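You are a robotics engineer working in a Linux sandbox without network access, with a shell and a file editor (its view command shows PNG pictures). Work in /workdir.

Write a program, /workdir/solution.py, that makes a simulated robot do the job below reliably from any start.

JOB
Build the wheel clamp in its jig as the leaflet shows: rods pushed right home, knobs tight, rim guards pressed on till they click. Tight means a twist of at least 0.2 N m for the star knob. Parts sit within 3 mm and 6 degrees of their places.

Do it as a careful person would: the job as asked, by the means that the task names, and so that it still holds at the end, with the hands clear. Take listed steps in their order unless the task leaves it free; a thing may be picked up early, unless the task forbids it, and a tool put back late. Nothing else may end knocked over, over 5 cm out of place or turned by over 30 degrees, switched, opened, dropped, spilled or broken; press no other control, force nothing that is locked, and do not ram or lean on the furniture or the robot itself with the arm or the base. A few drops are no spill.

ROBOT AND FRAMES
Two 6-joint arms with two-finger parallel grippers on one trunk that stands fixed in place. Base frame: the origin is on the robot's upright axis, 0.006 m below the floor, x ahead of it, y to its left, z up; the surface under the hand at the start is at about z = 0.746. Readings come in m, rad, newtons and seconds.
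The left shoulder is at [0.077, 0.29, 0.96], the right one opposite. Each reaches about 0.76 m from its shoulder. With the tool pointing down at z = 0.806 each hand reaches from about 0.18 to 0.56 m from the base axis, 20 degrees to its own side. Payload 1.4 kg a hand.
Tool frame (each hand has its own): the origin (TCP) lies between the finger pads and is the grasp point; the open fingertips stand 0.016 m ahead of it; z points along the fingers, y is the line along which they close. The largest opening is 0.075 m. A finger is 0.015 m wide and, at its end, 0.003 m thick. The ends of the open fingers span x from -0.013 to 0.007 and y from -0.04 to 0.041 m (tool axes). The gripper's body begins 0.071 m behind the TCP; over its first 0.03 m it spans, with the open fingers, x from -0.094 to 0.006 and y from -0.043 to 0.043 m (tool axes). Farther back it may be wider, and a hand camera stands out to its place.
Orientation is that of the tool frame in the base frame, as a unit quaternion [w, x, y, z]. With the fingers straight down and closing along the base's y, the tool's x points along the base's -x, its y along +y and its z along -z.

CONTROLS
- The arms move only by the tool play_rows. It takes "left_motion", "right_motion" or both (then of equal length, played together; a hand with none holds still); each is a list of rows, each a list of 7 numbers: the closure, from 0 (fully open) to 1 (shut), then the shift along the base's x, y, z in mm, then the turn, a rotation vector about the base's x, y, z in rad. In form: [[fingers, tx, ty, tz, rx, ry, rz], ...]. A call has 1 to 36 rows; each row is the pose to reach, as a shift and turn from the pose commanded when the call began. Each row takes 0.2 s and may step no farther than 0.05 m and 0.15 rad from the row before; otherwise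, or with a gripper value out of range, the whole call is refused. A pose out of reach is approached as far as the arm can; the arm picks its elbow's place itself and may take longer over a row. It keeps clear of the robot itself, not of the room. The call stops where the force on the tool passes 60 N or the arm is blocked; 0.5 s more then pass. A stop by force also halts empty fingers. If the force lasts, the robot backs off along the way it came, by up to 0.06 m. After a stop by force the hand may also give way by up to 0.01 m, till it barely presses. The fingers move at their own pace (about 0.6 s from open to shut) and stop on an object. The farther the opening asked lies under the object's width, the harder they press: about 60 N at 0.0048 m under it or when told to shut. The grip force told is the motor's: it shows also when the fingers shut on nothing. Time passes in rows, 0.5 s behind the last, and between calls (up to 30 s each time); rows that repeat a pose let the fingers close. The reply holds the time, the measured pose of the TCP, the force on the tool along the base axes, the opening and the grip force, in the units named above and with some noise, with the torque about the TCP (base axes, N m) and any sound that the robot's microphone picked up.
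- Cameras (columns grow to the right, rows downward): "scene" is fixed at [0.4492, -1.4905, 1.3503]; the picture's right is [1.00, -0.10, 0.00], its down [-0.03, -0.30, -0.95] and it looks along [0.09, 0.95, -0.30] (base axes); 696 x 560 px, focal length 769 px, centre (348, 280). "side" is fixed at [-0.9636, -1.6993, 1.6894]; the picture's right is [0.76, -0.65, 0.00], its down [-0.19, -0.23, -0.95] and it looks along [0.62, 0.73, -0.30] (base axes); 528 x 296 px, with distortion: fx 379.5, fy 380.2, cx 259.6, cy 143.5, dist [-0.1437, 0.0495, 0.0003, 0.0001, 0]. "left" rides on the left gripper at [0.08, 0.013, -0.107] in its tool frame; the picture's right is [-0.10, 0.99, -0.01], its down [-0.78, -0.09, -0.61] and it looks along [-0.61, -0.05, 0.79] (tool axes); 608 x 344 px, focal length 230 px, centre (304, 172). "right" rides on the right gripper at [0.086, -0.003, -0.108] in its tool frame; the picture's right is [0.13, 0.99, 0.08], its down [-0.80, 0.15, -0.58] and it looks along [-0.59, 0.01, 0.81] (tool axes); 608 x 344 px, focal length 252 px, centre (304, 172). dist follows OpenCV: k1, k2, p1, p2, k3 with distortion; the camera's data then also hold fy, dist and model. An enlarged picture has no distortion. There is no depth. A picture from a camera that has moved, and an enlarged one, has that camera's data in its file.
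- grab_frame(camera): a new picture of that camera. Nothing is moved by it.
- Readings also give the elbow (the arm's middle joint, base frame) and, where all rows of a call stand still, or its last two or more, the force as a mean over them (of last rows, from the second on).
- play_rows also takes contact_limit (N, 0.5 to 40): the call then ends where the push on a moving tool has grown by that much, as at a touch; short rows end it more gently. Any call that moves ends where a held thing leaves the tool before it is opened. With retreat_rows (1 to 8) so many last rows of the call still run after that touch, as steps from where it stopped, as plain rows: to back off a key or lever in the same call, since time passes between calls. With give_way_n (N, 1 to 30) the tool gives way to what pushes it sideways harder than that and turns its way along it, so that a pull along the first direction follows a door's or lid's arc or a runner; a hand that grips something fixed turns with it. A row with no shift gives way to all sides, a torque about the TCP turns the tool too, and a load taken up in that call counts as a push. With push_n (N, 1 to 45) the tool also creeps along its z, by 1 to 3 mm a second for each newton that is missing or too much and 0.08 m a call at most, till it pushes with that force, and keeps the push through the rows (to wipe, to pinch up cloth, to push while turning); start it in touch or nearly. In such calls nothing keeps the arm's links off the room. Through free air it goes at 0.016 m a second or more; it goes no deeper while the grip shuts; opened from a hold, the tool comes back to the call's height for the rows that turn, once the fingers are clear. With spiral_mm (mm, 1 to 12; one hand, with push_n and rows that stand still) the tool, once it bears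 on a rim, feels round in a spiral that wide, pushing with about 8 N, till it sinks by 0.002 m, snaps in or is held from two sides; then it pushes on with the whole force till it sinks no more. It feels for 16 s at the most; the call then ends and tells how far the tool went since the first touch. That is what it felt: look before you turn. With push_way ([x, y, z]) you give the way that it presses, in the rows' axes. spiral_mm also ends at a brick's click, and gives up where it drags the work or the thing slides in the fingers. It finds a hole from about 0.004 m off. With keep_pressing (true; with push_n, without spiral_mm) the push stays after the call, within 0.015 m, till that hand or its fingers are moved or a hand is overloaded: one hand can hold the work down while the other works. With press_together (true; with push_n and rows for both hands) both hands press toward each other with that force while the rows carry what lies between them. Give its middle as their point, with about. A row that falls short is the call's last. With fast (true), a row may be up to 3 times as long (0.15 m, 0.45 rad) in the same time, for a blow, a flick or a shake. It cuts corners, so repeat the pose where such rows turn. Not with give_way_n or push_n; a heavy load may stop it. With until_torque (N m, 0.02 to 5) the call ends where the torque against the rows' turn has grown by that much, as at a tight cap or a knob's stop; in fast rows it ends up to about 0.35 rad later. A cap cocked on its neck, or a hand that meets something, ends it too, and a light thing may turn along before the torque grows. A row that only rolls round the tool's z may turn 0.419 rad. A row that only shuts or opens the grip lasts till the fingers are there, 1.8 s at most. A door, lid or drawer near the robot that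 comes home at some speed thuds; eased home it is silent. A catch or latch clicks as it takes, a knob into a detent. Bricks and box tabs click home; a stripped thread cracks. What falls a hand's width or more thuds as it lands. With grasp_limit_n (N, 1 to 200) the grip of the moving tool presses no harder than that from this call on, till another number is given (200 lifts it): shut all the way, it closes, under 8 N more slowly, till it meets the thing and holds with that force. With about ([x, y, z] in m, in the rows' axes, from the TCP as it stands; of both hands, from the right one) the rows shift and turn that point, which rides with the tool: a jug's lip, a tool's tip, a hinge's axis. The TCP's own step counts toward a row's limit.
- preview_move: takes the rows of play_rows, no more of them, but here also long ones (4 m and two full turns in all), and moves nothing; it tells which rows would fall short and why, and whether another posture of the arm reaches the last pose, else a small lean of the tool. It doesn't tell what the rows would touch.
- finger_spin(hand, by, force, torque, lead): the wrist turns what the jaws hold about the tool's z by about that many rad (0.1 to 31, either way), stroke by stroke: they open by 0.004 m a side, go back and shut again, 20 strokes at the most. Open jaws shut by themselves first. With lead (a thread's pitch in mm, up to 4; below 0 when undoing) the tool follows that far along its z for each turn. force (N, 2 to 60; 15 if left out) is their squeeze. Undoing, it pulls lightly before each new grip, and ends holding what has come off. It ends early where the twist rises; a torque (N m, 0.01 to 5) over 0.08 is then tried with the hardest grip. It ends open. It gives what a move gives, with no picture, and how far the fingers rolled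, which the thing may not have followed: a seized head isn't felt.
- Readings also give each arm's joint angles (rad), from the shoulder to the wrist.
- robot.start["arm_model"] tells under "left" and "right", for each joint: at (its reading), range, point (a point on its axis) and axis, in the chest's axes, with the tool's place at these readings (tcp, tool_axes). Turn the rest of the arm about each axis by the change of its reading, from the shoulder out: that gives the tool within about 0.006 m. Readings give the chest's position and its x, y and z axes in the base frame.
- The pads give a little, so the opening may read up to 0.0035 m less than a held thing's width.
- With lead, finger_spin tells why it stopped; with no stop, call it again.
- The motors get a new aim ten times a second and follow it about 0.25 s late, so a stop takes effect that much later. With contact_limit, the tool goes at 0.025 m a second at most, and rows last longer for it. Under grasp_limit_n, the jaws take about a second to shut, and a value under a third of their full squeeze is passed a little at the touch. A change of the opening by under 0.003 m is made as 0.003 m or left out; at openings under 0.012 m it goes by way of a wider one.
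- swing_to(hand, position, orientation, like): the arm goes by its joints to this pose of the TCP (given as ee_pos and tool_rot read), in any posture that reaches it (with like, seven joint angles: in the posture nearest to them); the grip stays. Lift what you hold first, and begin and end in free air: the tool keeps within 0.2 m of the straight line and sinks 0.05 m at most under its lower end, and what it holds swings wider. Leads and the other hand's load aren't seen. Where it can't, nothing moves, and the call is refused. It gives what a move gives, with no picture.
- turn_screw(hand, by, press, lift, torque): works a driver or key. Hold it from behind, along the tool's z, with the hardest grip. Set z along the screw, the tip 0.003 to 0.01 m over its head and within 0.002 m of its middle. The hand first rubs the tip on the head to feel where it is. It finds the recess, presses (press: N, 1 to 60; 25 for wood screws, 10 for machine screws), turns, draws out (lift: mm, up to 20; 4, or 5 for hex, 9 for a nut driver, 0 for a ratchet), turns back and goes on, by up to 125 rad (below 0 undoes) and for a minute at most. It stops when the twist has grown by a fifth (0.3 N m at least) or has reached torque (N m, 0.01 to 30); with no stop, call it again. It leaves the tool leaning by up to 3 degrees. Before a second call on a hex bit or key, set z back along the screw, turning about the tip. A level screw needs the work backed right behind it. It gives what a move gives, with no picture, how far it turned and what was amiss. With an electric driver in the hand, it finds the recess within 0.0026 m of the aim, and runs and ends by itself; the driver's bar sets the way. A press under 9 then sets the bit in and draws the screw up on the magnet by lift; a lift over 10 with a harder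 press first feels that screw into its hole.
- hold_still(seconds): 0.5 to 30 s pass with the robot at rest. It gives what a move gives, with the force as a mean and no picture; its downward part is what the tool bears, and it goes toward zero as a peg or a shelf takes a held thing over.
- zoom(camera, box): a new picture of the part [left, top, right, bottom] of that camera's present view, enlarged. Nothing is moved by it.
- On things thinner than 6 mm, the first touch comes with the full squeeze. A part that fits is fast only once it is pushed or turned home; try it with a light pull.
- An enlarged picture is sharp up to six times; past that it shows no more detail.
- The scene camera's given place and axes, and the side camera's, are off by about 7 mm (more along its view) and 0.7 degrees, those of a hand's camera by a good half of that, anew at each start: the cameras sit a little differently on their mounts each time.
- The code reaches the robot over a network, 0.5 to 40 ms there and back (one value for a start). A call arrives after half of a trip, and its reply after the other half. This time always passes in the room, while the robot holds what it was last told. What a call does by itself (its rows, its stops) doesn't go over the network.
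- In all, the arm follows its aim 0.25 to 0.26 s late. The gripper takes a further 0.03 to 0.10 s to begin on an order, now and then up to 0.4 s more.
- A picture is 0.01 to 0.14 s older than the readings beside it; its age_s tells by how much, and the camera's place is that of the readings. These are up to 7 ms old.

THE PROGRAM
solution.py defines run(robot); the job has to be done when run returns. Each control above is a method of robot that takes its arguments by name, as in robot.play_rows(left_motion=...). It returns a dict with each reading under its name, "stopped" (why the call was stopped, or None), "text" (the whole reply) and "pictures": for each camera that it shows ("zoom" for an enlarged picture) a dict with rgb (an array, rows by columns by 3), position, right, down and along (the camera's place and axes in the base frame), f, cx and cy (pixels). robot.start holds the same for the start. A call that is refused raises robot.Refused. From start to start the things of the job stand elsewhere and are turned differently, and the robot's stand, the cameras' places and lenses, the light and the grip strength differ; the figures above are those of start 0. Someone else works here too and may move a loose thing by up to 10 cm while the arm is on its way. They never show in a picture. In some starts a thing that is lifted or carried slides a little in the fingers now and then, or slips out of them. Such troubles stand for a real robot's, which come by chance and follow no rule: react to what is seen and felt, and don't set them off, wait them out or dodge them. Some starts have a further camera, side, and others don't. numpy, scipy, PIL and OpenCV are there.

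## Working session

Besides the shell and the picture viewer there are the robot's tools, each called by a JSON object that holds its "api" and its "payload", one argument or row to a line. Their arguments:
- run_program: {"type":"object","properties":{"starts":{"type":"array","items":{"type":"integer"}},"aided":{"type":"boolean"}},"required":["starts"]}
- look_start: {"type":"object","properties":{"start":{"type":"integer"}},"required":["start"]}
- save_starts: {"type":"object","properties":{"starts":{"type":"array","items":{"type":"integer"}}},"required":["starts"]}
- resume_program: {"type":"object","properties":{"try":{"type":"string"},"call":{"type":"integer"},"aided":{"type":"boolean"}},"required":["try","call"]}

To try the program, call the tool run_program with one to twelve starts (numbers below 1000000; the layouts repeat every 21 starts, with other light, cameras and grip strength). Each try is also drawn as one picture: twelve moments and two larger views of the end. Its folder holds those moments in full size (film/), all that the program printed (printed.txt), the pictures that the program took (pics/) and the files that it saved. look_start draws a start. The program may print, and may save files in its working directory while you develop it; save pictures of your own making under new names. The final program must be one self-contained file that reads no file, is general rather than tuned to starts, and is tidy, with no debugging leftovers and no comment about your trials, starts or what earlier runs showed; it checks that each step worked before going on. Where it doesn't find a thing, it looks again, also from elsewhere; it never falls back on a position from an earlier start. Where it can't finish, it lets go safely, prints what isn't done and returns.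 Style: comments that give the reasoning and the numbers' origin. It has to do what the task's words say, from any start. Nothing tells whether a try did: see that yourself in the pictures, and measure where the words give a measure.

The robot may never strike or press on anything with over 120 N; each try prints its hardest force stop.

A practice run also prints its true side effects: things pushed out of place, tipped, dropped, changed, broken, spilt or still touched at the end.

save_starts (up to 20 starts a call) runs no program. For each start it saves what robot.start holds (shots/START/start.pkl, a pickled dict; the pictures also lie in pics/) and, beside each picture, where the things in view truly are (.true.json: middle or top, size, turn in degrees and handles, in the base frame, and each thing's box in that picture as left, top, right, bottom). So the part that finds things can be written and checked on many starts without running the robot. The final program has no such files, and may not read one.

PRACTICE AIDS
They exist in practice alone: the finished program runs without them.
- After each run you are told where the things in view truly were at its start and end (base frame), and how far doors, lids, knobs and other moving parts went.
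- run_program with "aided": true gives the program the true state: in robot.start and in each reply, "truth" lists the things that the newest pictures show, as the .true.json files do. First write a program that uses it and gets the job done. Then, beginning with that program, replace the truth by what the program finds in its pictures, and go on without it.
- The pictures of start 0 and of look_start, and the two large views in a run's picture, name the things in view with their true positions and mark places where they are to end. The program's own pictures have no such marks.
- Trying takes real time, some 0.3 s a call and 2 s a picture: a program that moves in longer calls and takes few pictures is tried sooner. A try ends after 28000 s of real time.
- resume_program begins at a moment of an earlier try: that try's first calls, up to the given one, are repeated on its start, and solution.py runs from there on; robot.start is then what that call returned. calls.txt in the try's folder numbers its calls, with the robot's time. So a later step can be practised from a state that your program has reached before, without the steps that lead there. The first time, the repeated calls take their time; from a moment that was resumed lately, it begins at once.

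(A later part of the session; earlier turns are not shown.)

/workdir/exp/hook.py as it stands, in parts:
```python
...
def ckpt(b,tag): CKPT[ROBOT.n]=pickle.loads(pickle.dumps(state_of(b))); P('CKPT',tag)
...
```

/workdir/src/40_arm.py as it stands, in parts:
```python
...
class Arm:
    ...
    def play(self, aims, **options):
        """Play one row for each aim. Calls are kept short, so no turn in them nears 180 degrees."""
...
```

```bash
cd /workdir && cat src/50_bench.py src/85_handle.py src/90_build.py
```

```text
# ---------------------------------------------------------------------------------------------
# The bench: what stands where, and how a hand gets about without touching it.
# ---------------------------------------------------------------------------------------------

ROOMY = 21.0  # mm of clearance beyond which more is of no use
UNSEEN = 90.0  # the tallest loose part, a claw, stands under this height even on a plate
SIGHT = 18 * DEG  # the middle of the camera's free sight, from the tool's z towards the fingers


class Bench:
    def __init__(self, robot):
        self.arms = [Arm(robot, 'right'), Arm(robot, 'left')]
        self.scale = 1.0
        self.kinds = make_kinds(self.scale)
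        self.things, self.seats = [], []
        self.jig = None
        self.table = 746.0  # as the task gives it, till it is measured
        self.border = None  # of the mat, as lines
        self.unseen = UNSEEN  # the height up to which unknown things may stand on the bench

    def on_mat(self, points):
        """How far points lie inside the mat's border."""
        return -(points[..., :2] @ self.border[:, :2].T + self.border[:, 2]).max(-1)

    def but(self, thing):
        return [other for other in self.things if other is not thing]

    def hulls(self, without=None, near=None):
        """The solids that may hide something; with `near`, only those within 200 mm of it."""
        return [hull.moved(thing.T) for thing in self.but(without)
                if near is None or thing.distance(near[None], 0)[0] < 200
                for hull in thing.shape.hulls]

    def clearance(self, tools, balls, things, table=True):
        """For each tool pose, the least distance of the balls that ride on it from the things."""
        centres = (tools[:, :3].transpose(1, 0, 2).reshape(-1, 4)
                   @ np.vstack([balls[:, :3].T, np.ones(len(balls))])).reshape(3, -1)
        radii = np.tile(balls[:, 3], len(tools))
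        lows, highs = centres - radii - ROOMY, centres + radii + ROOMY
        free = ROOMY + np.minimum(lows[2] - self.table - self.unseen, 0) * table
        least, most = lows.min(1, initial=np.inf), highs.max(1, initial=-np.inf)
        for thing in things:
            low, high = thing.box
            if (least < high).all() and (most > low).all():
                near = np.flatnonzero((lows[2] < high[2]) & (lows[1] < high[1]) & (highs[1] > low[1])
                                      & (lows[0] < high[0]) & (highs[0] > low[0]))
                gaps = thing.distance(centres[:, near].T, ROOMY + radii[near]) - radii[near]
                free[near] = np.minimum(free[near], gaps)
        return free.reshape(len(tools), len(balls)).min(1)

    def other(self, arm):
        return self.arms[arm is self.arms[0]]

    def apart(self, arm, q):
        """For each posture, how far the arm stays from the other one."""
        other = self.other(arm).skeleton(self.other(arm).q)
        return np.linalg.norm(arm.skeleton(q)[:, :, None] - other, axis=3).min((1, 2)) - 2 * 65

    def balls(self, arm, gap=None):
        """The hand and what it holds, as balls in the tool frame."""
        balls = hand_balls(max(arm.gap, arm.opening) if gap is None else gap, arm.mount)
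        if arm.load is None:
            return balls
        return np.vstack([balls, arm.load.kind.balls(arm.hold)])

    def travel(self, arm, T):
        """Bring the tool to T through free air: up, across and down, as low as is safe."""
        balls = self.balls(arm)
        ends = np.array([arm.true_pose(arm.aim), T])
        first, last = joints_for(inv(arm.base) @ np.array([arm.aim, arm.reading_for(T)]))
        best = (-math.inf, None)
        for height in self.table + np.array([0, 60, 90, 120, 150, 180, 220, 270]):
            for drawn_in in (0, 0.15, 0.35):
                over = ends.copy()
                over[:, 2, 3] = np.maximum(over[:, 2, 3], height)
                over[:, :2, 3] += drawn_in * (arm.base[:2, 3] - over[:, :2, 3])
                stops = [first, *np.clip(arm.joints(over)[0], JOINT_LOW + 0.03, JOINT_HIGH - 0.03), last]
                path = np.vstack([np.linspace(a, b, 2 + int(np.abs(b - a).max() / 0.025))
                                  for a, b in zip(stops, stops[1:])])
                tools = arm.true_pose(arm.base @ links(path)[6])
                free = np.minimum(self.clearance(tools, balls, self.but(arm.load)), self.apart(arm, path))
                gone = np.cumsum(np.r_[0, np.linalg.norm(np.diff(tools[:, :3, 3], axis=0), axis=1)])
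                # The ends may be tight; away from them the path has to gain room, up to 18 mm.
                needed = np.minimum(np.minimum(free[0] + gone / 5, free[-1] + (gone[-1] - gone) / 5) - 2, 18)
                spare = (free - needed).min()
                if spare >= 0:
                    return arm.follow(path)
                if spare > best[0] and free.min() > min(free[0], free[-1], 6) - 3:
                    best = (spare, path)
        if best[1] is None:
            raise Trouble(f'no free way for the {arm.side} hand')
        arm.follow(best[1])

    def park(self, arm):
        """Hold a hand high over its own side of the bench, out of the other one's way."""
        outward = math.copysign(25 * DEG, arm.base[1, 3])
        T = arm.base @ spin(2, outward) @ at(260, 0, 0) @ facing(0, 15 * DEG)
        if norm(twist_to(arm.tool, T)[:3]) > 30:
            self.travel(arm, T)

    def viewpoints(self, arm, point, distances, slopes, rolls=(0,)):
        """Reachable, free tool poses that show a point in the camera's free sight, along lines
        `slopes` degrees from the upright. Returns them with their joint readings."""
        grid = np.array(list(itertools.product(distances, slopes, range(-180, 180, 15), rolls)), float)
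        slope, towards, roll = grid[:, 1:].T * DEG
        tools = facing(towards, slope) @ spin(2, roll)
        tools[:, :3, 3] = point - grid[:, :1] * tools[:, :3, 2]
        tools = tools @ spin(1, SIGHT) @ at(*-arm.mount[:3, 3])
        q, slack = arm.joints(tools)
        good = (slack > 0.1) & (tools[:, 0, 3] > 170) & (np.abs(q[:, 0]) < 1.3) & (self.apart(arm, q) > 30)
        good[good] = self.clearance(tools[good], self.balls(arm), self.but(arm.load)) > 20
        return tools[good], q[good]

    def vantage(self, arm, thing, marks, dislike):
        """The best tool pose from which the camera sees these points of a thing, and its cost."""
        middle = marks.mean(0)
        tools, q = self.viewpoints(arm, middle, (220, 280, 340, 400), (10, 25, 40, 55, 65), (-75, 0, 75))
        eyes = (tools @ arm.mount)[:, :3, 3]
        costs = (np.linalg.norm(eyes - middle, axis=1) / 150 + np.abs(q[:, 4:]).sum(1) + dislike(unit(eyes - middle))
                 + np.linalg.norm(tools[:, :3, 3] - arm.tool[:3, 3], axis=1) / 500)
        hulls = self.hulls(thing, middle) + self.other(arm).hulls()
        best = (math.inf, None)
        for k in np.argsort(costs):
            if costs[k] < best[0]:
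                best = min(best, (costs[k] + 8 * hidden(eyes[k], marks, hulls).mean(), tools[k]), key=rating)
        return best

    def face(self, thing, marks, dislike, arms=None):
        """Bring whichever camera does it best into sight of these points, and return its arm.
        `dislike` gives a cost for each direction from the points to the camera."""
        cost, T, arm = min(((*self.vantage(arm, thing, marks, dislike), arm) for arm in arms or self.arms), key=rating)
        if T is None:
            raise Trouble('no camera can get near enough')
        if not arms:
            self.park(self.other(arm))
        self.travel(arm, T)
        return arm


# ---------------------------------------------------------------------------------------------
# Handling. Every grip and every approach is measured again by the hand's camera from close by,
# because only things seen in one picture are known against each other to tenths of a mm.
# ---------------------------------------------------------------------------------------------

PAD = np.array([1.0, 0, 10])  # where the fingers hold a part, in the tool frame


class Lost(Trouble):
    """A part is not where it should be."""

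    def __init__(self, thing, why):
        super().__init__(f'a {thing.name} {why}')
        self.thing = thing


def check_grip(arm):
    """The thinnest thing that is ever held is a stud of 6 mm."""
    if arm.gap < 2.5:
        thing, arm.load = arm.load, None
        raise Lost(thing, 'is not between the fingers')


def fit_hold(bench, arm, view):
    """Measure how the load sits in the fingers: it can only slide and turn between the pads."""
    check_grip(arm)
    if arm.load.name == 'guide rod':
        return
    shape, tool = arm.load.shape, arm.tool
    believed, pad = tool @ arm.hold, apply(tool, PAD)
    others = bench.hulls(arm.load, pad)
    prior = spread((3, 0.3, 3), np.array([0.7, 6, 0.7]) * DEG, tool[:3, :3], pad - believed[:3, 3])
    starts = [found for turn in range(-20, 21, 4) for found in
              slide(shape, turned(believed, turn * DEG * tool[:3, 1], pad), view, 8, 2, others)]
    starts = [believed] + [T for _, T in sorted(starts, key=lambda found: -found[0])[:3]]
    fit = max((refine(shape, T, [view], prior, others, 2, believed) for T in starts), key=lambda fit: fit.score)
    view.log['fits'].append((arm.load.name, fit.T))  #D
    P('  hold %.2f' % fit.score, fit.count, tw(lever(PAD - arm.hold[:3, 3]) @ twist_to(arm.hold, inv(tool) @ fit.T)), 'gap %.1f' % arm.gap)  #D
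    if fit.score > FOUND:
        arm.hold = inv(tool) @ fit.T
    arm.load.T = tool @ arm.hold


def grasp(bench, move):
    """Close the fingers on a thing as planned. False if it lies otherwise than the plan assumed."""
    arm, thing = move.arm, move.thing
    grip = inv(thing.T) @ move.pick
    bench.park(bench.other(arm))
    arm.opening = move.gap
    bench.travel(arm, shifted(move.pick, HOVER * EZ))
    for height, reach in ((14, 14), (0, 4), (0, 3)):
        view = arm.look(thing.corners, reach + 3)
        fit = locate(bench, thing, [view], reach)
        view.log['fits'].append((thing.name, fit.T))  #D
        P('  locate %.2f' % fit.score, fit.count, tw(twist_to(thing.T, fit.T)), 'dz %.1f' % (fit.raw[2, 3] - fit.T[2, 3]))  #D
        if fit.score > FOUND:
            thing.T = fit.T
        elif height:
            raise Lost(thing, 'is gone from its place')
        change = twist_to(move.pick, thing.T @ grip)
        if height and (norm(change[:3]) > 6 or norm(change[3:]) > 6 * DEG):
            return False
        arm.settle(shifted(thing.T @ grip, height * EZ), 1.0, 1.5, 3)
    arm.set_gap(0)
    arm.load, arm.hold = thing, inv(grip)
    check_grip(arm)
    return True


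def lower(arm, height, lag=7.0):
    """Go down till the tool is at this height or trails its aim by `lag` mm, which takes about as
    many newtons; friction alone accounts for up to 4 mm. Returns how far it is left above."""
    while True:
        above, behind = arm.tool[2, 3] - height, arm.reading[2, 3] - arm.aim[2, 3]
        P('    lower above %.1f behind %.1f' % (above, behind), arm.force, (arm.reading - arm.aim)[:2, 3])  #D
        if above < 0.3 or behind > lag:
            return above
        arm.shift(-min(max(above, 1.5), lag + 1.5 - behind) * EZ, 4)


def let_go(arm, gap):
    arm.load = None
    arm.set_gap(gap)
    arm.shift(HOVER * EZ, 8)


def way_to_hold(bench, arm, place):
    """The best tool pose that has the load at a place, as it is now held, and the opening there."""
    tools, costs, gaps = best_tools(bench, arm, arm.load, place, Grips([(0, arm.gap + 2, [inv(arm.hold)])]))
    if costs[0] == np.inf:
        raise Trouble(f'the {arm.load.name} cannot be put down as it is held')
    return tools[0], gaps[0]


def put_down(bench, arm, place):
    thing = arm.load
    bench.travel(arm, shifted(way_to_hold(bench, arm, place)[0], 20 * EZ))
    fit_hold(bench, arm, arm.look(thing.corners))
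    tool, gap = way_to_hold(bench, arm, place)
    arm.settle(shifted(tool, 4 * EZ), 0.8, 2, 3)
    lower(arm, tool[2, 3] - 3, 4.5)
    let_go(arm, gap)
    thing.T = place.T
    view = arm.look(thing.corners, 20)
    fit = locate(bench, thing, [view], 18, fresh=True)
    view.log['fits'].append((thing.name, fit.T))  #D
    P('  put %.2f' % fit.score, fit.T[:3, 3] - place.T[:3, 3], fit.T[:3, 2])  #D
    if fit.score < FOUND:
        raise Lost(thing, 'did not stay where it was put')
    thing.T = fit.T


def bring(bench, seat):
    """Get a part for this seat into a hand, held so that it can be built in."""
    for _ in range(12):
        move = plan(bench, [thing for thing in bench.things if thing.loose and thing.name == seat.name], seat)
        blocker = move.blocker(bench)
        if blocker:
            move = plan(bench, [blocker])
        P('move', move.thing.name, move.thing.middle.round(), move.arm.side, '%.0f/%.0f' % (angle(move.pick[:3, 2], -EZ) / DEG, angle(move.put[:3, 2], -EZ) / DEG), 'to', seat.label if move.place is seat else move.place.T[:3, 3].round())  #D
        if grasp(bench, move):
            move.arm.shift(HOVER * EZ, 8)
            fit_hold(bench, move.arm, move.arm.look(move.thing.corners))
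            if move.place is seat:
                return move.arm
            put_down(bench, move.arm, move.place)
    raise Trouble(f'no {seat.name} could be brought')


def see_host(bench, seat, view):
    """How the thing that takes this seat's part appears shifted in a view, as a transform."""
    host, spot = seat.host.thing if seat.host else bench.jig, seat.T[:3, 3]
    others = bench.hulls(host, host.middle)
    prior = spread(1.5, 0.3 * DEG, pivot=spot - host.T[:3, 3])
    starts = [host.T] + [T for _, T in slide(host.shape, host.T, view, 6, 1, others, 2)]
    fit = max((refine(host.shape, T, [view], prior, others, believed=host.T) for T in starts), key=lambda fit: fit.score)
    view.log['fits'].append((host.name, fit.T))  #D
    P('  host %.2f' % fit.score, fit.count, tw(lever(spot - host.T[:3, 3]) @ twist_to(host.T, fit.T)))  #D
    return fit.T @ inv(host.T) if fit.score > FOUND else np.eye(4)


def offer(bench, arm, seat):
    """Hold the load 3 mm over the mouth of its seat. Returns the tool's pose for the load being
    home, and how wide the fingers may open there."""
    thing = arm.load
    tool, gap = way_to_hold(bench, arm, seat)
    home = tool @ arm.hold
    bench.travel(arm, shifted(tool, seat.way[0]))
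    for attempt in range(4):
        view = arm.look(np.vstack([thing.corners, circle(24) + seat.T[:3, 3]]), 4)
        fit_hold(bench, arm, view)
        tool = see_host(bench, seat, view) @ home @ inv(arm.hold)
        ready = shifted(tool, (seat.depth + 3) * EZ)
        miss = twist_to(thing.T, ready @ arm.hold)
        P('  miss', tw(miss))  #D
        if attempt and norm(miss[:2]) < 0.5:
            break
        arm.settle(ready, 0.4, 1.5, 4)
    return tool, gap


def set_bracket(bench, arm, seat):
    bracket = arm.load
    tool, gap = offer(bench, arm, seat)
    lower(arm, tool[2, 3] - 1)
    let_go(arm, gap)
    bracket.T, bracket.seat, seat.thing = seat.T, seat, bracket
    view = arm.look(bracket.corners, 20)
    expected = see_host(bench, seat, view) @ seat.T
    fit = refine(bracket.shape, expected, [view], spread(3, 3 * DEG), bench.hulls(bracket))
    view.log['fits'].append((bracket.name, fit.T))  #D
    P('seated %.2f' % fit.score, tw(twist_to(expected, fit.T)), terr(bracket))  #D


def sight_rod(bench, arm, seat, order):
    """Measure the held rod against the sliding bracket. The hand's own fingers hide the rod's tip,
    so the other hand looks, from above and from the side."""
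    rod, tool = arm.load, arm.tool
    mouth = seat.depth - rod.shape.bounds[1, 2]
    marks = apply(seat.T, np.arange(mouth + 10, mouth + 130, 15)[:, None] * EZ)
    views = []
    for liked in (EZ + bench.jig.T[:3, 0], -bench.jig.T[:3, 0] - EZ / 2)[::order]:
        other = bench.face(rod, marks[:5], lambda sights: -5 * sights @ liked, [bench.other(arm)])
        views.append(other.look(np.vstack([marks, seat.host.thing.corners]), 5))
        views[-1].T = inv(see_host(bench, seat, views[-1])) @ views[-1].T
        views[-1].log['T'] = views[-1].T; views[-1].log['fits'] = [(seat.host.name, seat.host.T)]  #D
    prior = spread(4, np.array([1, 4, 1]) * DEG, tool[:3, :3], apply(tool, PAD) - rod.middle)
    fit = fit_rod(rod.shape, rod.T, views, prior, 16, bench.hulls(rod) + arm.hulls())
    for view in views: view.log['fits'].append((rod.name, fit.T))  #D
    P('  rod %.2f' % fit.score, fit.count, tw(twist_to(rod.T, fit.T)), [unit(v.eye - marks[0]) for v in views])  #D
    if fit.score < FOUND:
        raise Trouble('the rod in the hand could not be seen')
    rod.T, arm.hold = fit.T, inv(tool) @ fit.T


def glide(arm, T, way, stride=20.0):
    """Move along `way` so as to end at T, and take out the drift across it after every stride.
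    Gives up where the tool trails by 12 mm. Returns how far it is left short."""
    ahead, count = unit(way), math.ceil(norm(way) / stride)
    goals = [arm.reading_for(shifted(T, share * way)) for share in np.linspace(-1, 0, count + 1)]
    for last, goal in zip(goals, goals[1:]):
        miss = twist_to(arm.reading, last)
        trailing = miss[:3] @ ahead
        P('    glide', tw(miss), arm.force)  #D
        if trailing > 12:
            break
        miss[:3] -= trailing * ahead
        arm.shift(twist_to(last, goal) + 0.6 * miss, 6)
    return (T[:3, 3] - arm.tool[:3, 3]) @ ahead


def fit_in_rod(bench, arm, seat):
    rod, ahead = arm.load, -seat.T[:3, 2]
    tool, gap = way_to_hold(bench, arm, seat)
    home = tool @ arm.hold
    bench.travel(arm, shifted(tool, seat.way[0] - 15 * ahead))
    arm.settle(shifted(tool, seat.way[0]), 2, 2, square=0.6 * DEG)
    for attempt in range(3):
        sight_rod(bench, arm, seat, (-1) ** attempt)
        tool = home @ inv(arm.hold)
        miss = np.cross(apply(rod.T, rod.shape.bounds * EZ) - home[:3, 3], ahead)
        P('  miss', miss.ravel(), terr(rod))  #D
        tip = apply(inv(tool) @ seat.T, rod.shape.bounds[0] * EZ)
        arm.settle(shifted(tool, seat.way[0]), 1.0, 0.8, 8, tip, 0.6 * DEG)
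        if np.abs(miss).max() < 4:
            break
    bench.park(bench.other(arm))
    short = glide(arm, shifted(tool, seat.way[1]), seat.way[1] - seat.way[0], 10)
    P('short', short)  #D
    let_go(arm, gap)
    rod.T, rod.seat, seat.thing = shifted(seat.T, seat.way[1] - short * ahead), seat, rod
    arm.look(); P(terr(rod)); ckpt(bench, 'rod half')  #D
    shove_rod(bench, seat)


def shove_rod(bench, seat):
    rod, ahead = seat.thing, -seat.T[:3, 2]
    way = (seat.T[:3, 3] - rod.middle) @ ahead * ahead
    grasps = Grasps(bench, rod, Place(seat.T, (-way, 0 * EZ)), rod.kind.shoves)
    move = Move(bench, rod, grasps, grasps, grasps.costs.min())
    arm, move.pick = move.arm, shifted(move.put, -way)
    P('shove', arm.side, move.cost, move.put[:3, 2], move.put[:3, 0], move.blocker(bench), grasps.costs)  #D
    arm.opening = move.gap
    bench.travel(arm, shifted(move.pick, 25 * EZ))
    arm.settle(move.pick, 0.8, 0.8, 4)
    arm.set_gap(0)
    short = glide(arm, move.put, way)
    arm.push(move.put, 18 * ahead, rows=8)
    P('push', tw(twist_to(arm.tool, move.put)), arm.force)  #D
    arm.push(move.put, 4 * ahead)
    let_go(arm, move.gap)
    rod.T = seat.T


KNOB_GAP = 48


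def best_stroke(bench, seat):
    """The longest clockwise stroke that a hand can make on a knob: the arm and its tool poses.
    An upright hand seldom reaches that far, so a leaning one swings round the stud."""
    knob, strokes = seat.thing, []
    grips = [G for G in knob.kind.grips.poses if G[1, 1] > 0.999 and G[0, 2] > -0.01]
    for arm, grip in itertools.product(bench.arms, grips):
        tools = seat.T @ spin(2, -np.arange(72) * 5 * DEG) @ grip
        good = np.minimum(arm.joints(tools)[1], arm.joints(shifted(tools, 8 * EZ))[1]) > 0.1
        good[good] = room_costs(bench, arm, knob, tools[good], KNOB_GAP) < 2.5
        for first in np.flatnonzero(good & ~np.roll(good, 1)):
            count = np.roll(good, -first).argmin()
            spare = max(count - 37, 0) // 2
            strokes.append((min(count, 37) - grip[0, 2], arm, np.roll(tools, -first, 0)[spare:count - spare]))
    P([(round(s[0]), s[1].side[0]) for s in strokes])  #D
    return max(strokes, key=rating)[1:]


def screw_on(bench, arm, seat):
    knob = arm.load
    tool, gap = offer(bench, arm, seat)
    ckpt(bench, 'offered')
    counts = strokes(bench, arm, knob, arm.tool[None], 48)
    lower(arm, tool[2, 3], 5)
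    def tell():
        t = true_of(knob); P('   z %.2f' % (knob.T[2, 3] - seat.T[2, 3]), (knob.T - seat.T)[:2, 3], tw(twist_to(arm.aim, arm.reading)), arm.force, arm.torque, '%.1f' % arm.gap, arm.sounds, t['centre'], t['yaw'], t['tilt'])
    arm.look(knob.corners, 15); tell()
    for k in range(counts.max()):
        arm.shift(np.r_[0, 0, -0.05, 0, 0, -15 * DEG], about=knob.middle)
        if k % 2: arm.look(knob.corners, 15)
        tell()
    arm.load = None; knob.seat = seat; seat.thing = knob
    arm.set_gap(48)
    arm.look(knob.corners, 15); tell()


FITTERS = {name: set_bracket for name in POCKET_Y} | {'guide rod': fit_in_rod, 'star knob': screw_on}


def build_in(bench, seat):
    for _ in range(4):
        try:
            return FITTERS[seat.name](bench, bring(bench, seat), seat)
        except Lost as lost:
            P('LOST', lost)  #D
            bench.things.remove(lost.thing)
            seek(bench, lost.thing.kind, lost.thing.middle)
```

```bash
cd /workdir && python3 - <<'E'
import pickle,numpy as np
np.set_printoptions(suppress=True,precision=1)
for r,sl in (('023',slice(-14,None)),('024',slice(0,6)),('024',slice(-2,None)),('025',slice(0,5))):
    for p in pickle.load(open(f'runs/{r}_start0/play.pkl','rb'))[sl]: print(r,p['n'],p['side'],p['aim'][:3,3],p['reading'][:3,3])
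for r in ('021','023','024'):
  c=pickle.load(open(f'runs/{r}_start0/ckpt.pkl','rb'))
  for k in c: print(r,k,[a['aim'][:3,3] for a in c[k]['arms']])
E
cat tools/build.py
```

```text
023 65 right [ 524.7 -117.4  800. ] [ 522.1 -123.3  801.3]
023 66 right [524.1 -99.1 799.7] [ 520.9 -104.4  801.4]
023 67 right [523.4 -80.8 799.5] [519.8 -83.5 802.5]
023 68 right [517.9 -33.9 825.2] [519.  -71.6 804.9]
023 69 right [520.3 -71.2 805.6] [519.6 -76.6 803.8]
023 70 right [520.3 -71.2 805.6] [519.4 -72.5 805.2]
023 71 right [520.3 -71.2 845.6] [521.  -72.5 843. ]
023 72 right [ 566.1 -155.   816.5] [ 566.8 -154.   819. ]
023 74 right [ 565.9 -153.5  789.1] [ 565.4 -154.1  790.6]
023 75 right [ 566.7 -152.5  788.9] [ 566.9 -152.3  789.3]
023 77 right [ 565.6 -152.1  776.6] [ 564.7 -151.8  777.4]
023 78 right [ 566.2 -152.4  775.8] [ 565.  -152.2  776.8]
023 80 right [ 566.2 -152.4  775.8] [ 566.5 -152.6  777. ]
023 81 right [ 566.2 -152.4  815.8] [ 564.9 -152.2  812.8]
024 1 right [ 567.8 -155.7  815.9] [ 567.8 -154.1  817.2]
024 3 right [ 567.8 -153.8  789.8] [ 567.5 -153.6  792. ]
024 4 right [ 568.2 -153.1  788.3] [ 566.9 -153.1  788.9]
024 5 right [ 568.9 -152.7  788.8] [ 568.  -152.2  789.4]
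024 7 right [ 568.6 -153.   775.8] [ 568.5 -152.3  778.7]
024 8 right [ 567.9 -153.1  772.8] [ 568.2 -152.5  774.9]
024 38 right [538.9  85.2 837.5] [536.4  82.7 844.3]
024 40 right [538.9  85.2 837.5] [538.6  84.7 840.3]
025 1 right [538.9  85.2 852.5] [539.9  85.8 854.2]
025 3 left [538.6  74.  856. ] [355.6 216.9 883.6]
025 4 left [538.6  74.  843. ] [356.6 216.4 871.4]
025 6 left [538.6  74.  843. ] [356.6 217.1 870.6]
025 7 left [542.6  82.8 843.4] [360.6 225.6 872.5]
021 75 [array([590. , -92.3, 856.5]), array([295.9, 406.2, 958.4])]
021 108 [array([592.7, -77.1, 842.2]), array([295.9, 406.2, 958.4])]
023 55 [array([ 526.9, -104.6,  850.1]), array([295.9, 406.2, 958.4])]
023 71 [array([520.3, -71.2, 845.6]), array([295.9, 406.2, 958.4])]
024 29 [array([543. ,  80.4, 855.7]), array([295.9, 406.2, 958.4])]
024 41 [array([538.9,  85.2, 837.5]), array([295.9, 406.2, 958.4])]
#!/usr/bin/env python3
# build.py [dev file ...] [S | RUN:START:CALL]: concatenates src/*.py (+ dev hooks, + state blob) into solution.py
import sys,glob,pickle,zlib,base64
s=''.join(open(f).read() for f in sorted(glob.glob('/workdir/src/*.py')))
for f in sys.argv[1:]:
    if f.endswith('.py'): s+='\n\n'+open(f).read(); continue
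    if f=='S': st=[pickle.load(open(g,'rb')) for g in glob.glob('/workdir/exp/state/*.pkl')]
    else:
        r,k,n=f.split(':'); st=[pickle.load(open(glob.glob(f'/workdir/runs/*{r}_start{k}*/ckpt.pkl')[0],'rb'))[int(n)]]
    s+='\nBLOB=%r\n'%base64.b64encode(zlib.compress(pickle.dumps(st))).decode()
open('/workdir/solution.py','w').write(s); compile(s,'solution.py','exec'); print(s.count('\n'),'lines')
```

```bash
cd /workdir && ls runs/024_start0 runs/024_start0/film runs/025_start0/film; grep -v '^$' runs/024_start0/printed.txt | grep -i '#' | head; grep -v '^$' runs/025_start0/printed.txt | grep -i '#' | head -5; python3 - <<'E'
import pickle,numpy as np
np.set_printoptions(suppress=True,precision=1)
for r in ('023',):
    for p in pickle.load(open(f'runs/{r}_start0/play.pkl','rb')):
        if p['side']=='left': print(r,p['n'],p['side'],p['aim'][:3,3],p['reading'][:3,3])
E
```

```text
runs/024_start0:
calls.txt
ckpt.pkl
film
film.png
log.pkl
pics
play.pkl
printed.txt
solution.py

runs/024_start0/film:
00_536s.png
01_536s.png
02_571s.png
03_571s.png
04_601s.png
05_601s.png
06_635s.png
07_635s.png
08_669s.png
09_669s.png
10_691s.png
11_691s.png

runs/025_start0/film:
00_646s.png
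01_681s.png
02_756s.png
03_799s.png
04_844s.png
05_893s.png
06_993s.png
07_1047s.png
08_1105s.png
09_1165s.png
10_1297s.png
11_1342s.png
023 23 left [462.2 -51.  934. ] [462.3 -50.8 935.1]
023 25 left [394.7 -77.  893. ] [394.1 -76.1 890.8]
023 29 left [394.7 -77.  893. ] [394.1 -76.1 890.8]
023 31 left [462.2 -51.  934. ] [462.4 -52.1 935.6]
023 37 left [295.9 406.2 958.4] [297.  407.3 958.3]
```

```bash
cd /workdir && python3 - <<'E'
from PIL import Image
fs=['runs/024_start0/film/04_601s.png','runs/024_start0/film/06_635s.png','runs/024_start0/film/10_691s.png','runs/025_start0/film/00_646s.png','runs/025_start0/film/01_681s.png','runs/025_start0/film/02_756s.png']
ims=[Image.open(f) for f in fs]; print([i.size for i in ims])
w,h=ims[0].size
o=Image.new('RGB',(3*w,2*h))
for k,i in enumerate(ims): o.paste(i.resize((w,h)),((k%3)*w,(k//3)*h))
o.thumbnail((1500,900)); o.save('v/a.png')
E
```

```text
[(640, 400), (640, 400), (640, 400), (640, 400), (640, 400), (640, 400)]
```

View /workdir/v/a.png

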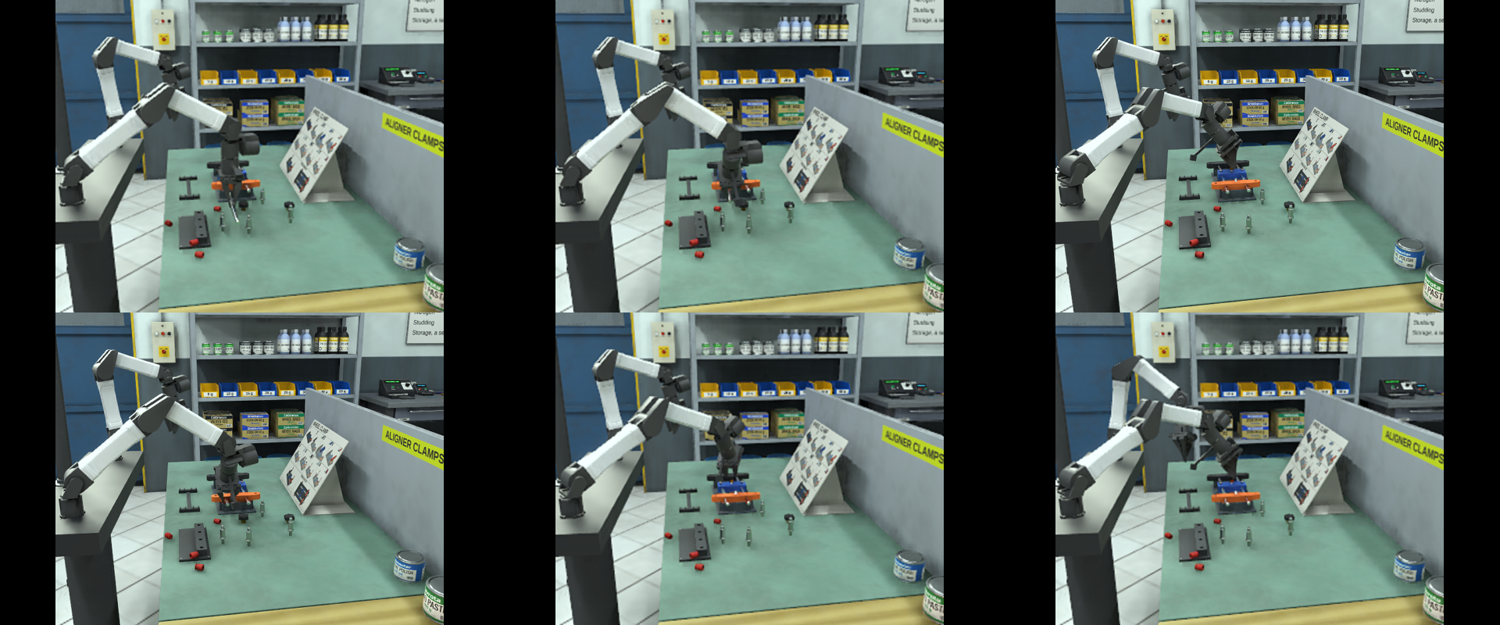

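```bash
cd /workdir && cat src/20_shapes.py src/25_kinds.py
```

```text
# ---------------------------------------------------------------------------------------------
# The things of the job. Their dimensions are measured from enlarged pictures of the kit. Kits
# differ in size by some percent as a whole; that factor is found when the jig is measured.
# ---------------------------------------------------------------------------------------------

# Jig frame: on the table under the blue pocket, x along the pockets, y towards the black one.
POCKET_Y = {'end bracket': 121.96, 'head carriage': 0.0, 'sliding bracket': -121.76}
HALF_WIDTH = {'end bracket': 16.65, 'head carriage': 25.1, 'sliding bracket': 16.65}
PLATE_TOP, POCKET_FLOOR, POCKET_TOP = 7.72, 31.74, 37.98
# Bracket frame: the middle of its underside, with the jig's axes when it is seated.
BRACKET_TOP, BORE_X, BORE_Z, EAR_HOLE_X, STUD_TOP = 29.0, 37.3, 15.2, 73.1, 42.5
# Round parts have z along their axis, from the end that goes on first; a rod from its middle.
ROD_RADIUS, ROD_HALF = 6.4, 158.0
CLAW_PIN, CLAW_SHOULDER, CLAW_LENGTH = 17.8, 49.8, 61.0
GUARD_RADIUS, GUARD_LENGTH = 8.83, 21.37
KNOB_HEIGHT = 28.4


def jig_shape():
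    shape = Shape()
    # The plate's edges are rounded, so it only hides things and is not fitted.
    shape.hulls.append(Hull([rectangle(66, 157.6, z) for z in (0, PLATE_TOP - 0.3)]))
    for name, y in POCKET_Y.items():
        half, centre = HALF_WIDTH[name] + 0.52, y * EY
        shape.hulls.append(Hull([rectangle(52.94, half, z) + centre for z in (0, POCKET_FLOOR)]))
        shape.mark(rectangle(46.58, half - 0.35, POCKET_FLOOR + 0.43) + centre, EZ)
        walls = ((54.2, half - 0.13, PLATE_TOP), (half, 52.94, POCKET_FLOOR)) * 2
        for k, (inner, length, foot) in enumerate(walls):
            section = ((inner, foot), (inner + 6.26, PLATE_TOP), (inner + 6.26, POCKET_TOP),
                       (inner + 1.98, POCKET_TOP), (inner, POCKET_TOP - 2.77))
            shape.loft([apply(at(y=y) @ spin(2, k * 90 * DEG), [(x, end, z) for x, z in section])
                        for end in (length, -length)])
    for x, y in itertools.product((-55.87, 55.87), (-63.81, 61.05)):
        shape.lathe([(5.43, PLATE_TOP), (5.43, 10.47), (5.08, 10.82)], at(x, y), n=6)
    return shape


def holder_shape():
    shape = Shape()
    shape.block(44.7, 104.5, 1.2, 7.4)
    shape.block(14.7, 93, 7.4, 27.8, x=20.6)
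    for y in np.arange(-1.5, 2) * 52.3:
        shape.mark(circle(5.2, 27.8) + [20.6, y, 0], EZ)
    return shape


def rack_shape():
    shape = Shape()
    shape.block(6.9, 94.4, 0, 3.8)
    for y in (-101.6, 101.6):
        shape.block(36.8, 7.2, 0, 12.7, y=y)
        for x in (-32.2, -13.9, 13.9, 32.2):
            shape.block(1.6, 7.2, 12.7, 17.9, x, y)
    return shape


def leaflet_shape():
    """An A3 sheet in the plane x = 0, with some of its stand behind it."""
    shape = Shape()
    sheet = np.array([(0, -211, 0), (0, 211, 0), (0, 211, 300), (0, -211, 300)], float)
    shape.mark(sheet, -EX)
    shape.hulls.append(Hull([sheet, sheet + 20 * EX]))
    return shape


def bracket_shape(name):
    shape, half = Shape(), HALF_WIDTH[name]
    shape.block(53.55, half, 0, BRACKET_TOP)
    for side in (-1, 1):
        bore = at(side * BORE_X, 0, BORE_Z) @ spin(0, -90 * DEG)
        shape.mark(apply(bore, circle(7.0, -half)), -EY)
        if name == 'end bracket':
            shape.lathe([(8.36, half), (8.36, half + 2.66)], bore)
        else:
            shape.mark(apply(bore, circle(7.0, half)), EY)
        if name == 'head carriage':
            shape.lathe([(5.7, BRACKET_TOP), (5.7, 36.5), (5.2, 37)], at(side * 42.05))
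        else:
            ear = [(53.55, -15.7), (82.3, -12.05), (88.6, -5.6)]
            ear += [(x, -y) for x, y in ear[::-1]]
            shape.loft([[(side * x, side * y, z) for x, y in ear] for z in (9.4, BRACKET_TOP)])
            shape.mark(circle(4.95, BRACKET_TOP) + side * EAR_HOLE_X * EX, EZ)
    if name != 'end bracket':
        shape.lathe([(3.1, BRACKET_TOP), (3.1, STUD_TOP - 0.5), (2.6, STUD_TOP)], n=24)
    return shape


def rod_shape():
    shape = Shape()
    shape.lathe([(4.3, -ROD_HALF), (ROD_RADIUS, 3.5 - ROD_HALF),
                 (ROD_RADIUS, ROD_HALF - 3.5), (4.3, ROD_HALF)])
    return shape


def claw_shape():
    shape = Shape()
    shape.lathe([(3.8, 0), (4.55, 1), (4.55, CLAW_PIN), (9.95, CLAW_PIN), (9.95, 22.1),
                 (9.55, 22.5), (7.81, 22.5), (7.81, 49.4), (7.4, CLAW_SHOULDER),
                 (4.69, CLAW_SHOULDER), (4.69, 59.4), (3.85, CLAW_LENGTH)])
    return shape


def guard_shape():
    shape = Shape()
    shape.lathe([(8.43, 0), (GUARD_RADIUS, 0.4), (GUARD_RADIUS, 13.84), (6.57, 15.73),
                 (6.57, 17.57), (8.36, 19.37), (7.45, GUARD_LENGTH)], soft=(1,))
    shape.mark(circle(5.3), -EZ)
    return shape


def knob_shape():
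    shape = Shape()
    shape.lathe([(8.26, 0.4), (8.26, 15.25)])
    star = 16.72 + 1.85 * np.cos(6 * np.arange(72) * 5 * DEG)
    levels = ((1, 15.25), (1, 25.5), (0.856, KNOB_HEIGHT))
    shape.loft([circle(k * star, z, 72) for k, z in levels], round_=True, soft=(1,), solid=False)
    shape.hulls.append(Hull([circle(k * 14.5, z, 12) for k, z in levels]))
    for lobes in spin(2, np.arange(3) * 60 * DEG):
        shape.hulls.append(Hull([apply(lobes, rectangle(17, 2.8, z)) for z in (15.25, 25.5)]))
    return shape


def finger_edges(gap):
    """The edges of the hand's own fingers that its camera sees, in the tool frame."""
    shape = Shape()
    wires = ([(7.0, 2.91, 15), (7.19, 7.61, -11.93), (7.45, 22.16, -47.3), (7.49, 23.65, -52)],
             [(-3.55, 0.03, 15.5), (-17.37, 0.08, 0), (-40, 1.67, -24.98)],
             [(5.5, 0.24, 16), (-2.55, 0.24, 16)], [(7, 0.3, 15.35), (7, 2.6, 15.35)])
    for wire, side in itertools.product(wires, (-1, 1)):
        points = (np.array(wire) + gap / 2 * EY) * [1, side, 1]
        shape.add_edges(points[:-1], points[1:], EX, EX)
    return shape.finish()


# A finger is a wedge. At each z of the tool: the x of its thin far edge, and its thickness at
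# the straight edge (x = 7) that faces the camera.
FINGER_Z, FINGER_FAR, FINGER_THICK = (-52, -16, 0, 16), (-90, -40, -20, -3.5), (24, 9.3, 5.6, 2.9)


def finger_hulls(gap):
    """Solids round the fingers and the palm: what the camera cannot see past."""
    sections = np.array([[(7.3, 0, z), (7.3, thick, z), (far, 0, z), (far, 3, z)]
                         for z, far, thick in zip(FINGER_Z, FINGER_FAR, FINGER_THICK)])
    hulls = [Hull((sections[k:k + 2] + gap / 2 * EY) * [1, side, 1])
             for k in range(3) for side in (-1, 1)]
    return hulls + [Hull([rectangle(54, 64, z) - 41 * EX for z in (-90, -52)])]


def hand_balls(gap, mount):
    """Balls (x, y, z, radius) that cover the fingers, the gripper's body and its camera."""
    balls = []
    for z in (15, 11, 6, 0, -7, -15, -25, -37, -50):
        radius = 1 + 0.08 * (15 - z)
        far, thick = np.interp(z, FINGER_Z, FINGER_FAR), np.interp(z, FINGER_Z, FINGER_THICK)
        inner, outer = gap / 2 + radius, gap / 2 + thick - radius / 2
        spots = [(6.5, inner), *np.linspace((6.5, outer), (far + 0.5, inner + 1), 3 + (z < 5))]
        balls += [(x, side * y, z, radius) for x, y in spots for side in (-1, 1)]
    for y in np.linspace(-1, 1, 5) * max(40, gap / 2 + 16):
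        balls += [(x, y, z, 13) for x, z in ((-86, -64), (-55, -70), (-25, -70), (4, -64), (6, -90))]
    # The camera is a cube of 24 mm behind its lens, on a thin bracket from the wrist.
    balls += [(*p, 6) for p in apply(mount, list(itertools.product((-8, 8), (-8, 8), (-4, -22))))]
    balls += [(*p, 10) for p in np.linspace(apply(mount, (0, 22, -20)), (5, 0, -122), 4)]
    balls += [(-44, 0, -115, 38), (-44, 0, -170, 50), (-100, 0, -170, 40)]
    return np.array(balls)


def facing(towards, tilt):
    """Tool poses whose fingers close level and lean by `tilt` from straight down to a heading."""
    return spin(2, towards) @ spin(1, math.pi - np.asarray(tilt))


def grips(frame, reach, tilts):
    """Tool poses that take a part from above at the origin of `frame`, closing along its y, with
    the lowest corner of the fingers `reach` mm below that point."""
    tip, corners = np.array([1, 0, 10]), np.array([[7, 0, 16], [-3.5, 0, 16]])
    poses = []
    for G in facing(0, np.array(tilts) * DEG):
        down = -G[2, :3]
        pad = tip + down * (((corners - tip) @ down).max() - reach)
        poses.append(frame @ G @ at(*-pad))
    return poses


class Grips:
    """Ways to hold a thing, from groups of (cost, width between the fingers, tool poses in its frame)."""

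    def __init__(self, groups, scale=1.0):
        self.poses = np.array([G for _, _, poses in groups for G in poses]).reshape(-1, 4, 4)
        self.poses[:, :3, 3] *= scale
        self.costs = np.array([cost for cost, _, poses in groups for _ in poses])
        self.widths = np.array([width * scale for _, width, poses in groups for _ in poses])


class Kind:
    """What all things of one name share.
    twins: the turns that leave such a thing looking the same.
    rests: the poses in which it can lie on the plane z = 0, first the one in which it is built in.
    grips, shoves: ways to hold it for carrying, and ways that only serve to slide it along."""

    def __init__(self, name, shape, scale, twins=np.eye(4)[None], rests=(np.eye(4),), grips=(), shoves=()):
        self.name, self.shape, self.twins = name, shape.finish(scale), twins
        self.round = len(twins) >= 36
        self.middle = self.shape.bounds.mean(0)
        self.rests = np.array(rests)
        self.rests[:, :3, 3] *= scale
        self.part, self.grips, self.shoves = bool(grips), Grips(grips, scale), Grips(shoves, scale)

    def balls(self, T=np.eye(4)):
        """Points all through the box round the thing, as balls without a radius."""
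        grid = itertools.product(*(np.linspace(a, b, 2 + int((b - a) / 14)) for a, b in self.shape.bounds.T))
        return np.pad(apply(T, list(grid)), ((0, 0), (0, 1)))

    def period(self, rest):
        """Just short of the turn about the upright after which it looks the same, lying so."""
        return next(turn - 1e-6 for turn in np.array([10, 60, 180, 360]) * DEG
                    if np.abs(self.twins - inv(rest) @ spin(2, turn) @ rest).max((1, 2)).min() < 1e-6)


def make_kinds(scale):
    def turns(count):
        return spin(2, np.arange(count) * 2 * math.pi / count)

    def sideways(z, reach, tilts):
        """Grips on a round part that lies on its side, from either end."""
        return [G for end in turns(2) for G in grips(at(z=z) @ spin(1, 90 * DEG) @ end, reach, tilts)]

    # Past -30 degrees the gripper's body would meet the table, past 55 the camera.
    tilts = range(-30, 56, 5)
    lying = spin(1, -90 * DEG)
    stand = Shape()
    stand.block(163, 470, 700, 833)
    kinds = [Kind('jig', jig_shape(), scale), Kind('holder', holder_shape(), scale),
             Kind('rack', rack_shape(), scale, turns(2)), Kind('stand', stand, 1.0),
             Kind('leaflet', leaflet_shape(), 1.0, rests=[spin(1, 29 * DEG)])]
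    for name, half in HALF_WIDTH.items():
        ways = 2 if name == 'end bracket' else 1
        kinds.append(Kind(name, bracket_shape(name), scale, turns(3 - ways), grips=[
            (0, 2 * half, grips(at(z=21) @ way, 11, tilts[2:])) for way in turns(ways)] + [
            (1, 2 * half, grips(way @ at(x=-20, z=23), 9, (40, 45, 50, 55))) for way in turns(ways)]))
    kinds.append(Kind('guide rod', rod_shape(), scale,
                      np.vstack([turns(36), spin(0, math.pi) @ turns(36)]), [at(z=ROD_RADIUS) @ lying],
                      [(0, 2 * ROD_RADIUS, sideways(25, 4.6, tilts[4:15:2]))],
                      [(8 + 8 * G[2, 2], 2 * ROD_RADIUS, [G])
                       for G in sideways(ROD_HALF - 16, 6, range(-60, 61, 10)) if G[2, 2] < 0.01]))
    kinds.append(Kind('star knob', knob_shape(), scale, turns(6), grips=[
        (abs(turn) / 60, 37, grips(spin(2, turn * DEG) @ at(z=21), 7, tilts[::2])
         + grips(spin(2, turn * DEG) @ at(x=-4, z=22), 5, (50, 53, 56))) for turn in (0, -15, 15, 30)]))
    kinds.append(Kind('clamp claw', claw_shape(), scale, turns(36), grips=[
        (0, 15.6, grips(at(z=36), 10, tilts) + grips(at(z=45), 7, (55, 58, 61, 64)))]))
    kinds.append(Kind('rim guard', guard_shape(), scale, turns(36),
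                      [np.eye(4), at(z=GUARD_RADIUS) @ lying, at(z=GUARD_LENGTH) @ spin(1, math.pi)],
                      [(0, 2 * GUARD_RADIUS, grips(at(z=9), 7, tilts)),
                       (0, 2 * GUARD_RADIUS, sideways(8, 6, tilts)),
                       (1, 2 * GUARD_RADIUS, grips(at(z=7) @ spin(1, math.pi), 7, tilts)),
                       (1, GUARD_LENGTH, [G for way in (-90, 90) for G in grips(
                           at(z=GUARD_LENGTH / 2) @ spin(1, 90 * DEG) @ spin(2, way * DEG), 6.5, tilts)])]))
    return {kind.name: kind for kind in kinds}


class Thing:
    def __init__(self, kind, T):
        self.kind, self.T = kind, T
        self.name, self.shape = kind.name, kind.shape
        self.seat = None  # where it belongs, once it has been built in

    @property
    def loose(self):
        return self.kind.part and self.seat is None

    @property
    def middle(self):
        return apply(self.T, self.kind.middle)

    @property
    def corners(self):
        return apply(self.T, self.shape.corners)

    @property
    def box(self):
        half = np.abs(self.T[:3, :3]) @ np.ptp(self.shape.bounds, axis=0) / 2
        return self.middle - half, self.middle + half

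    @property
    def marks(self):
        """A few points spread over the thing."""
        return self.corners[np.linspace(0, len(self.shape.corners) - 1, 12).astype(int)]

    def distance(self, points, far):
        """How far points are from the thing, exact up to `far` mm."""
        def outside(p, boxes):
            low, high = boxes.transpose(1, 2, 0)[..., None]
            beyond = np.maximum(low - p[:, None], p[:, None] - high)
            return (np.sqrt((np.maximum(beyond, 0) ** 2).sum(0)) + np.minimum(beyond.max(0), 0)).min(0)

        local = self.T[:3, :3].T @ (points - self.T[:3, 3]).T
        out = outside(local, self.shape.bounds[None])
        near = np.flatnonzero(out < far)
        out[near] = outside(local[:, near].copy(), self.shape.boxes)
        return out
```

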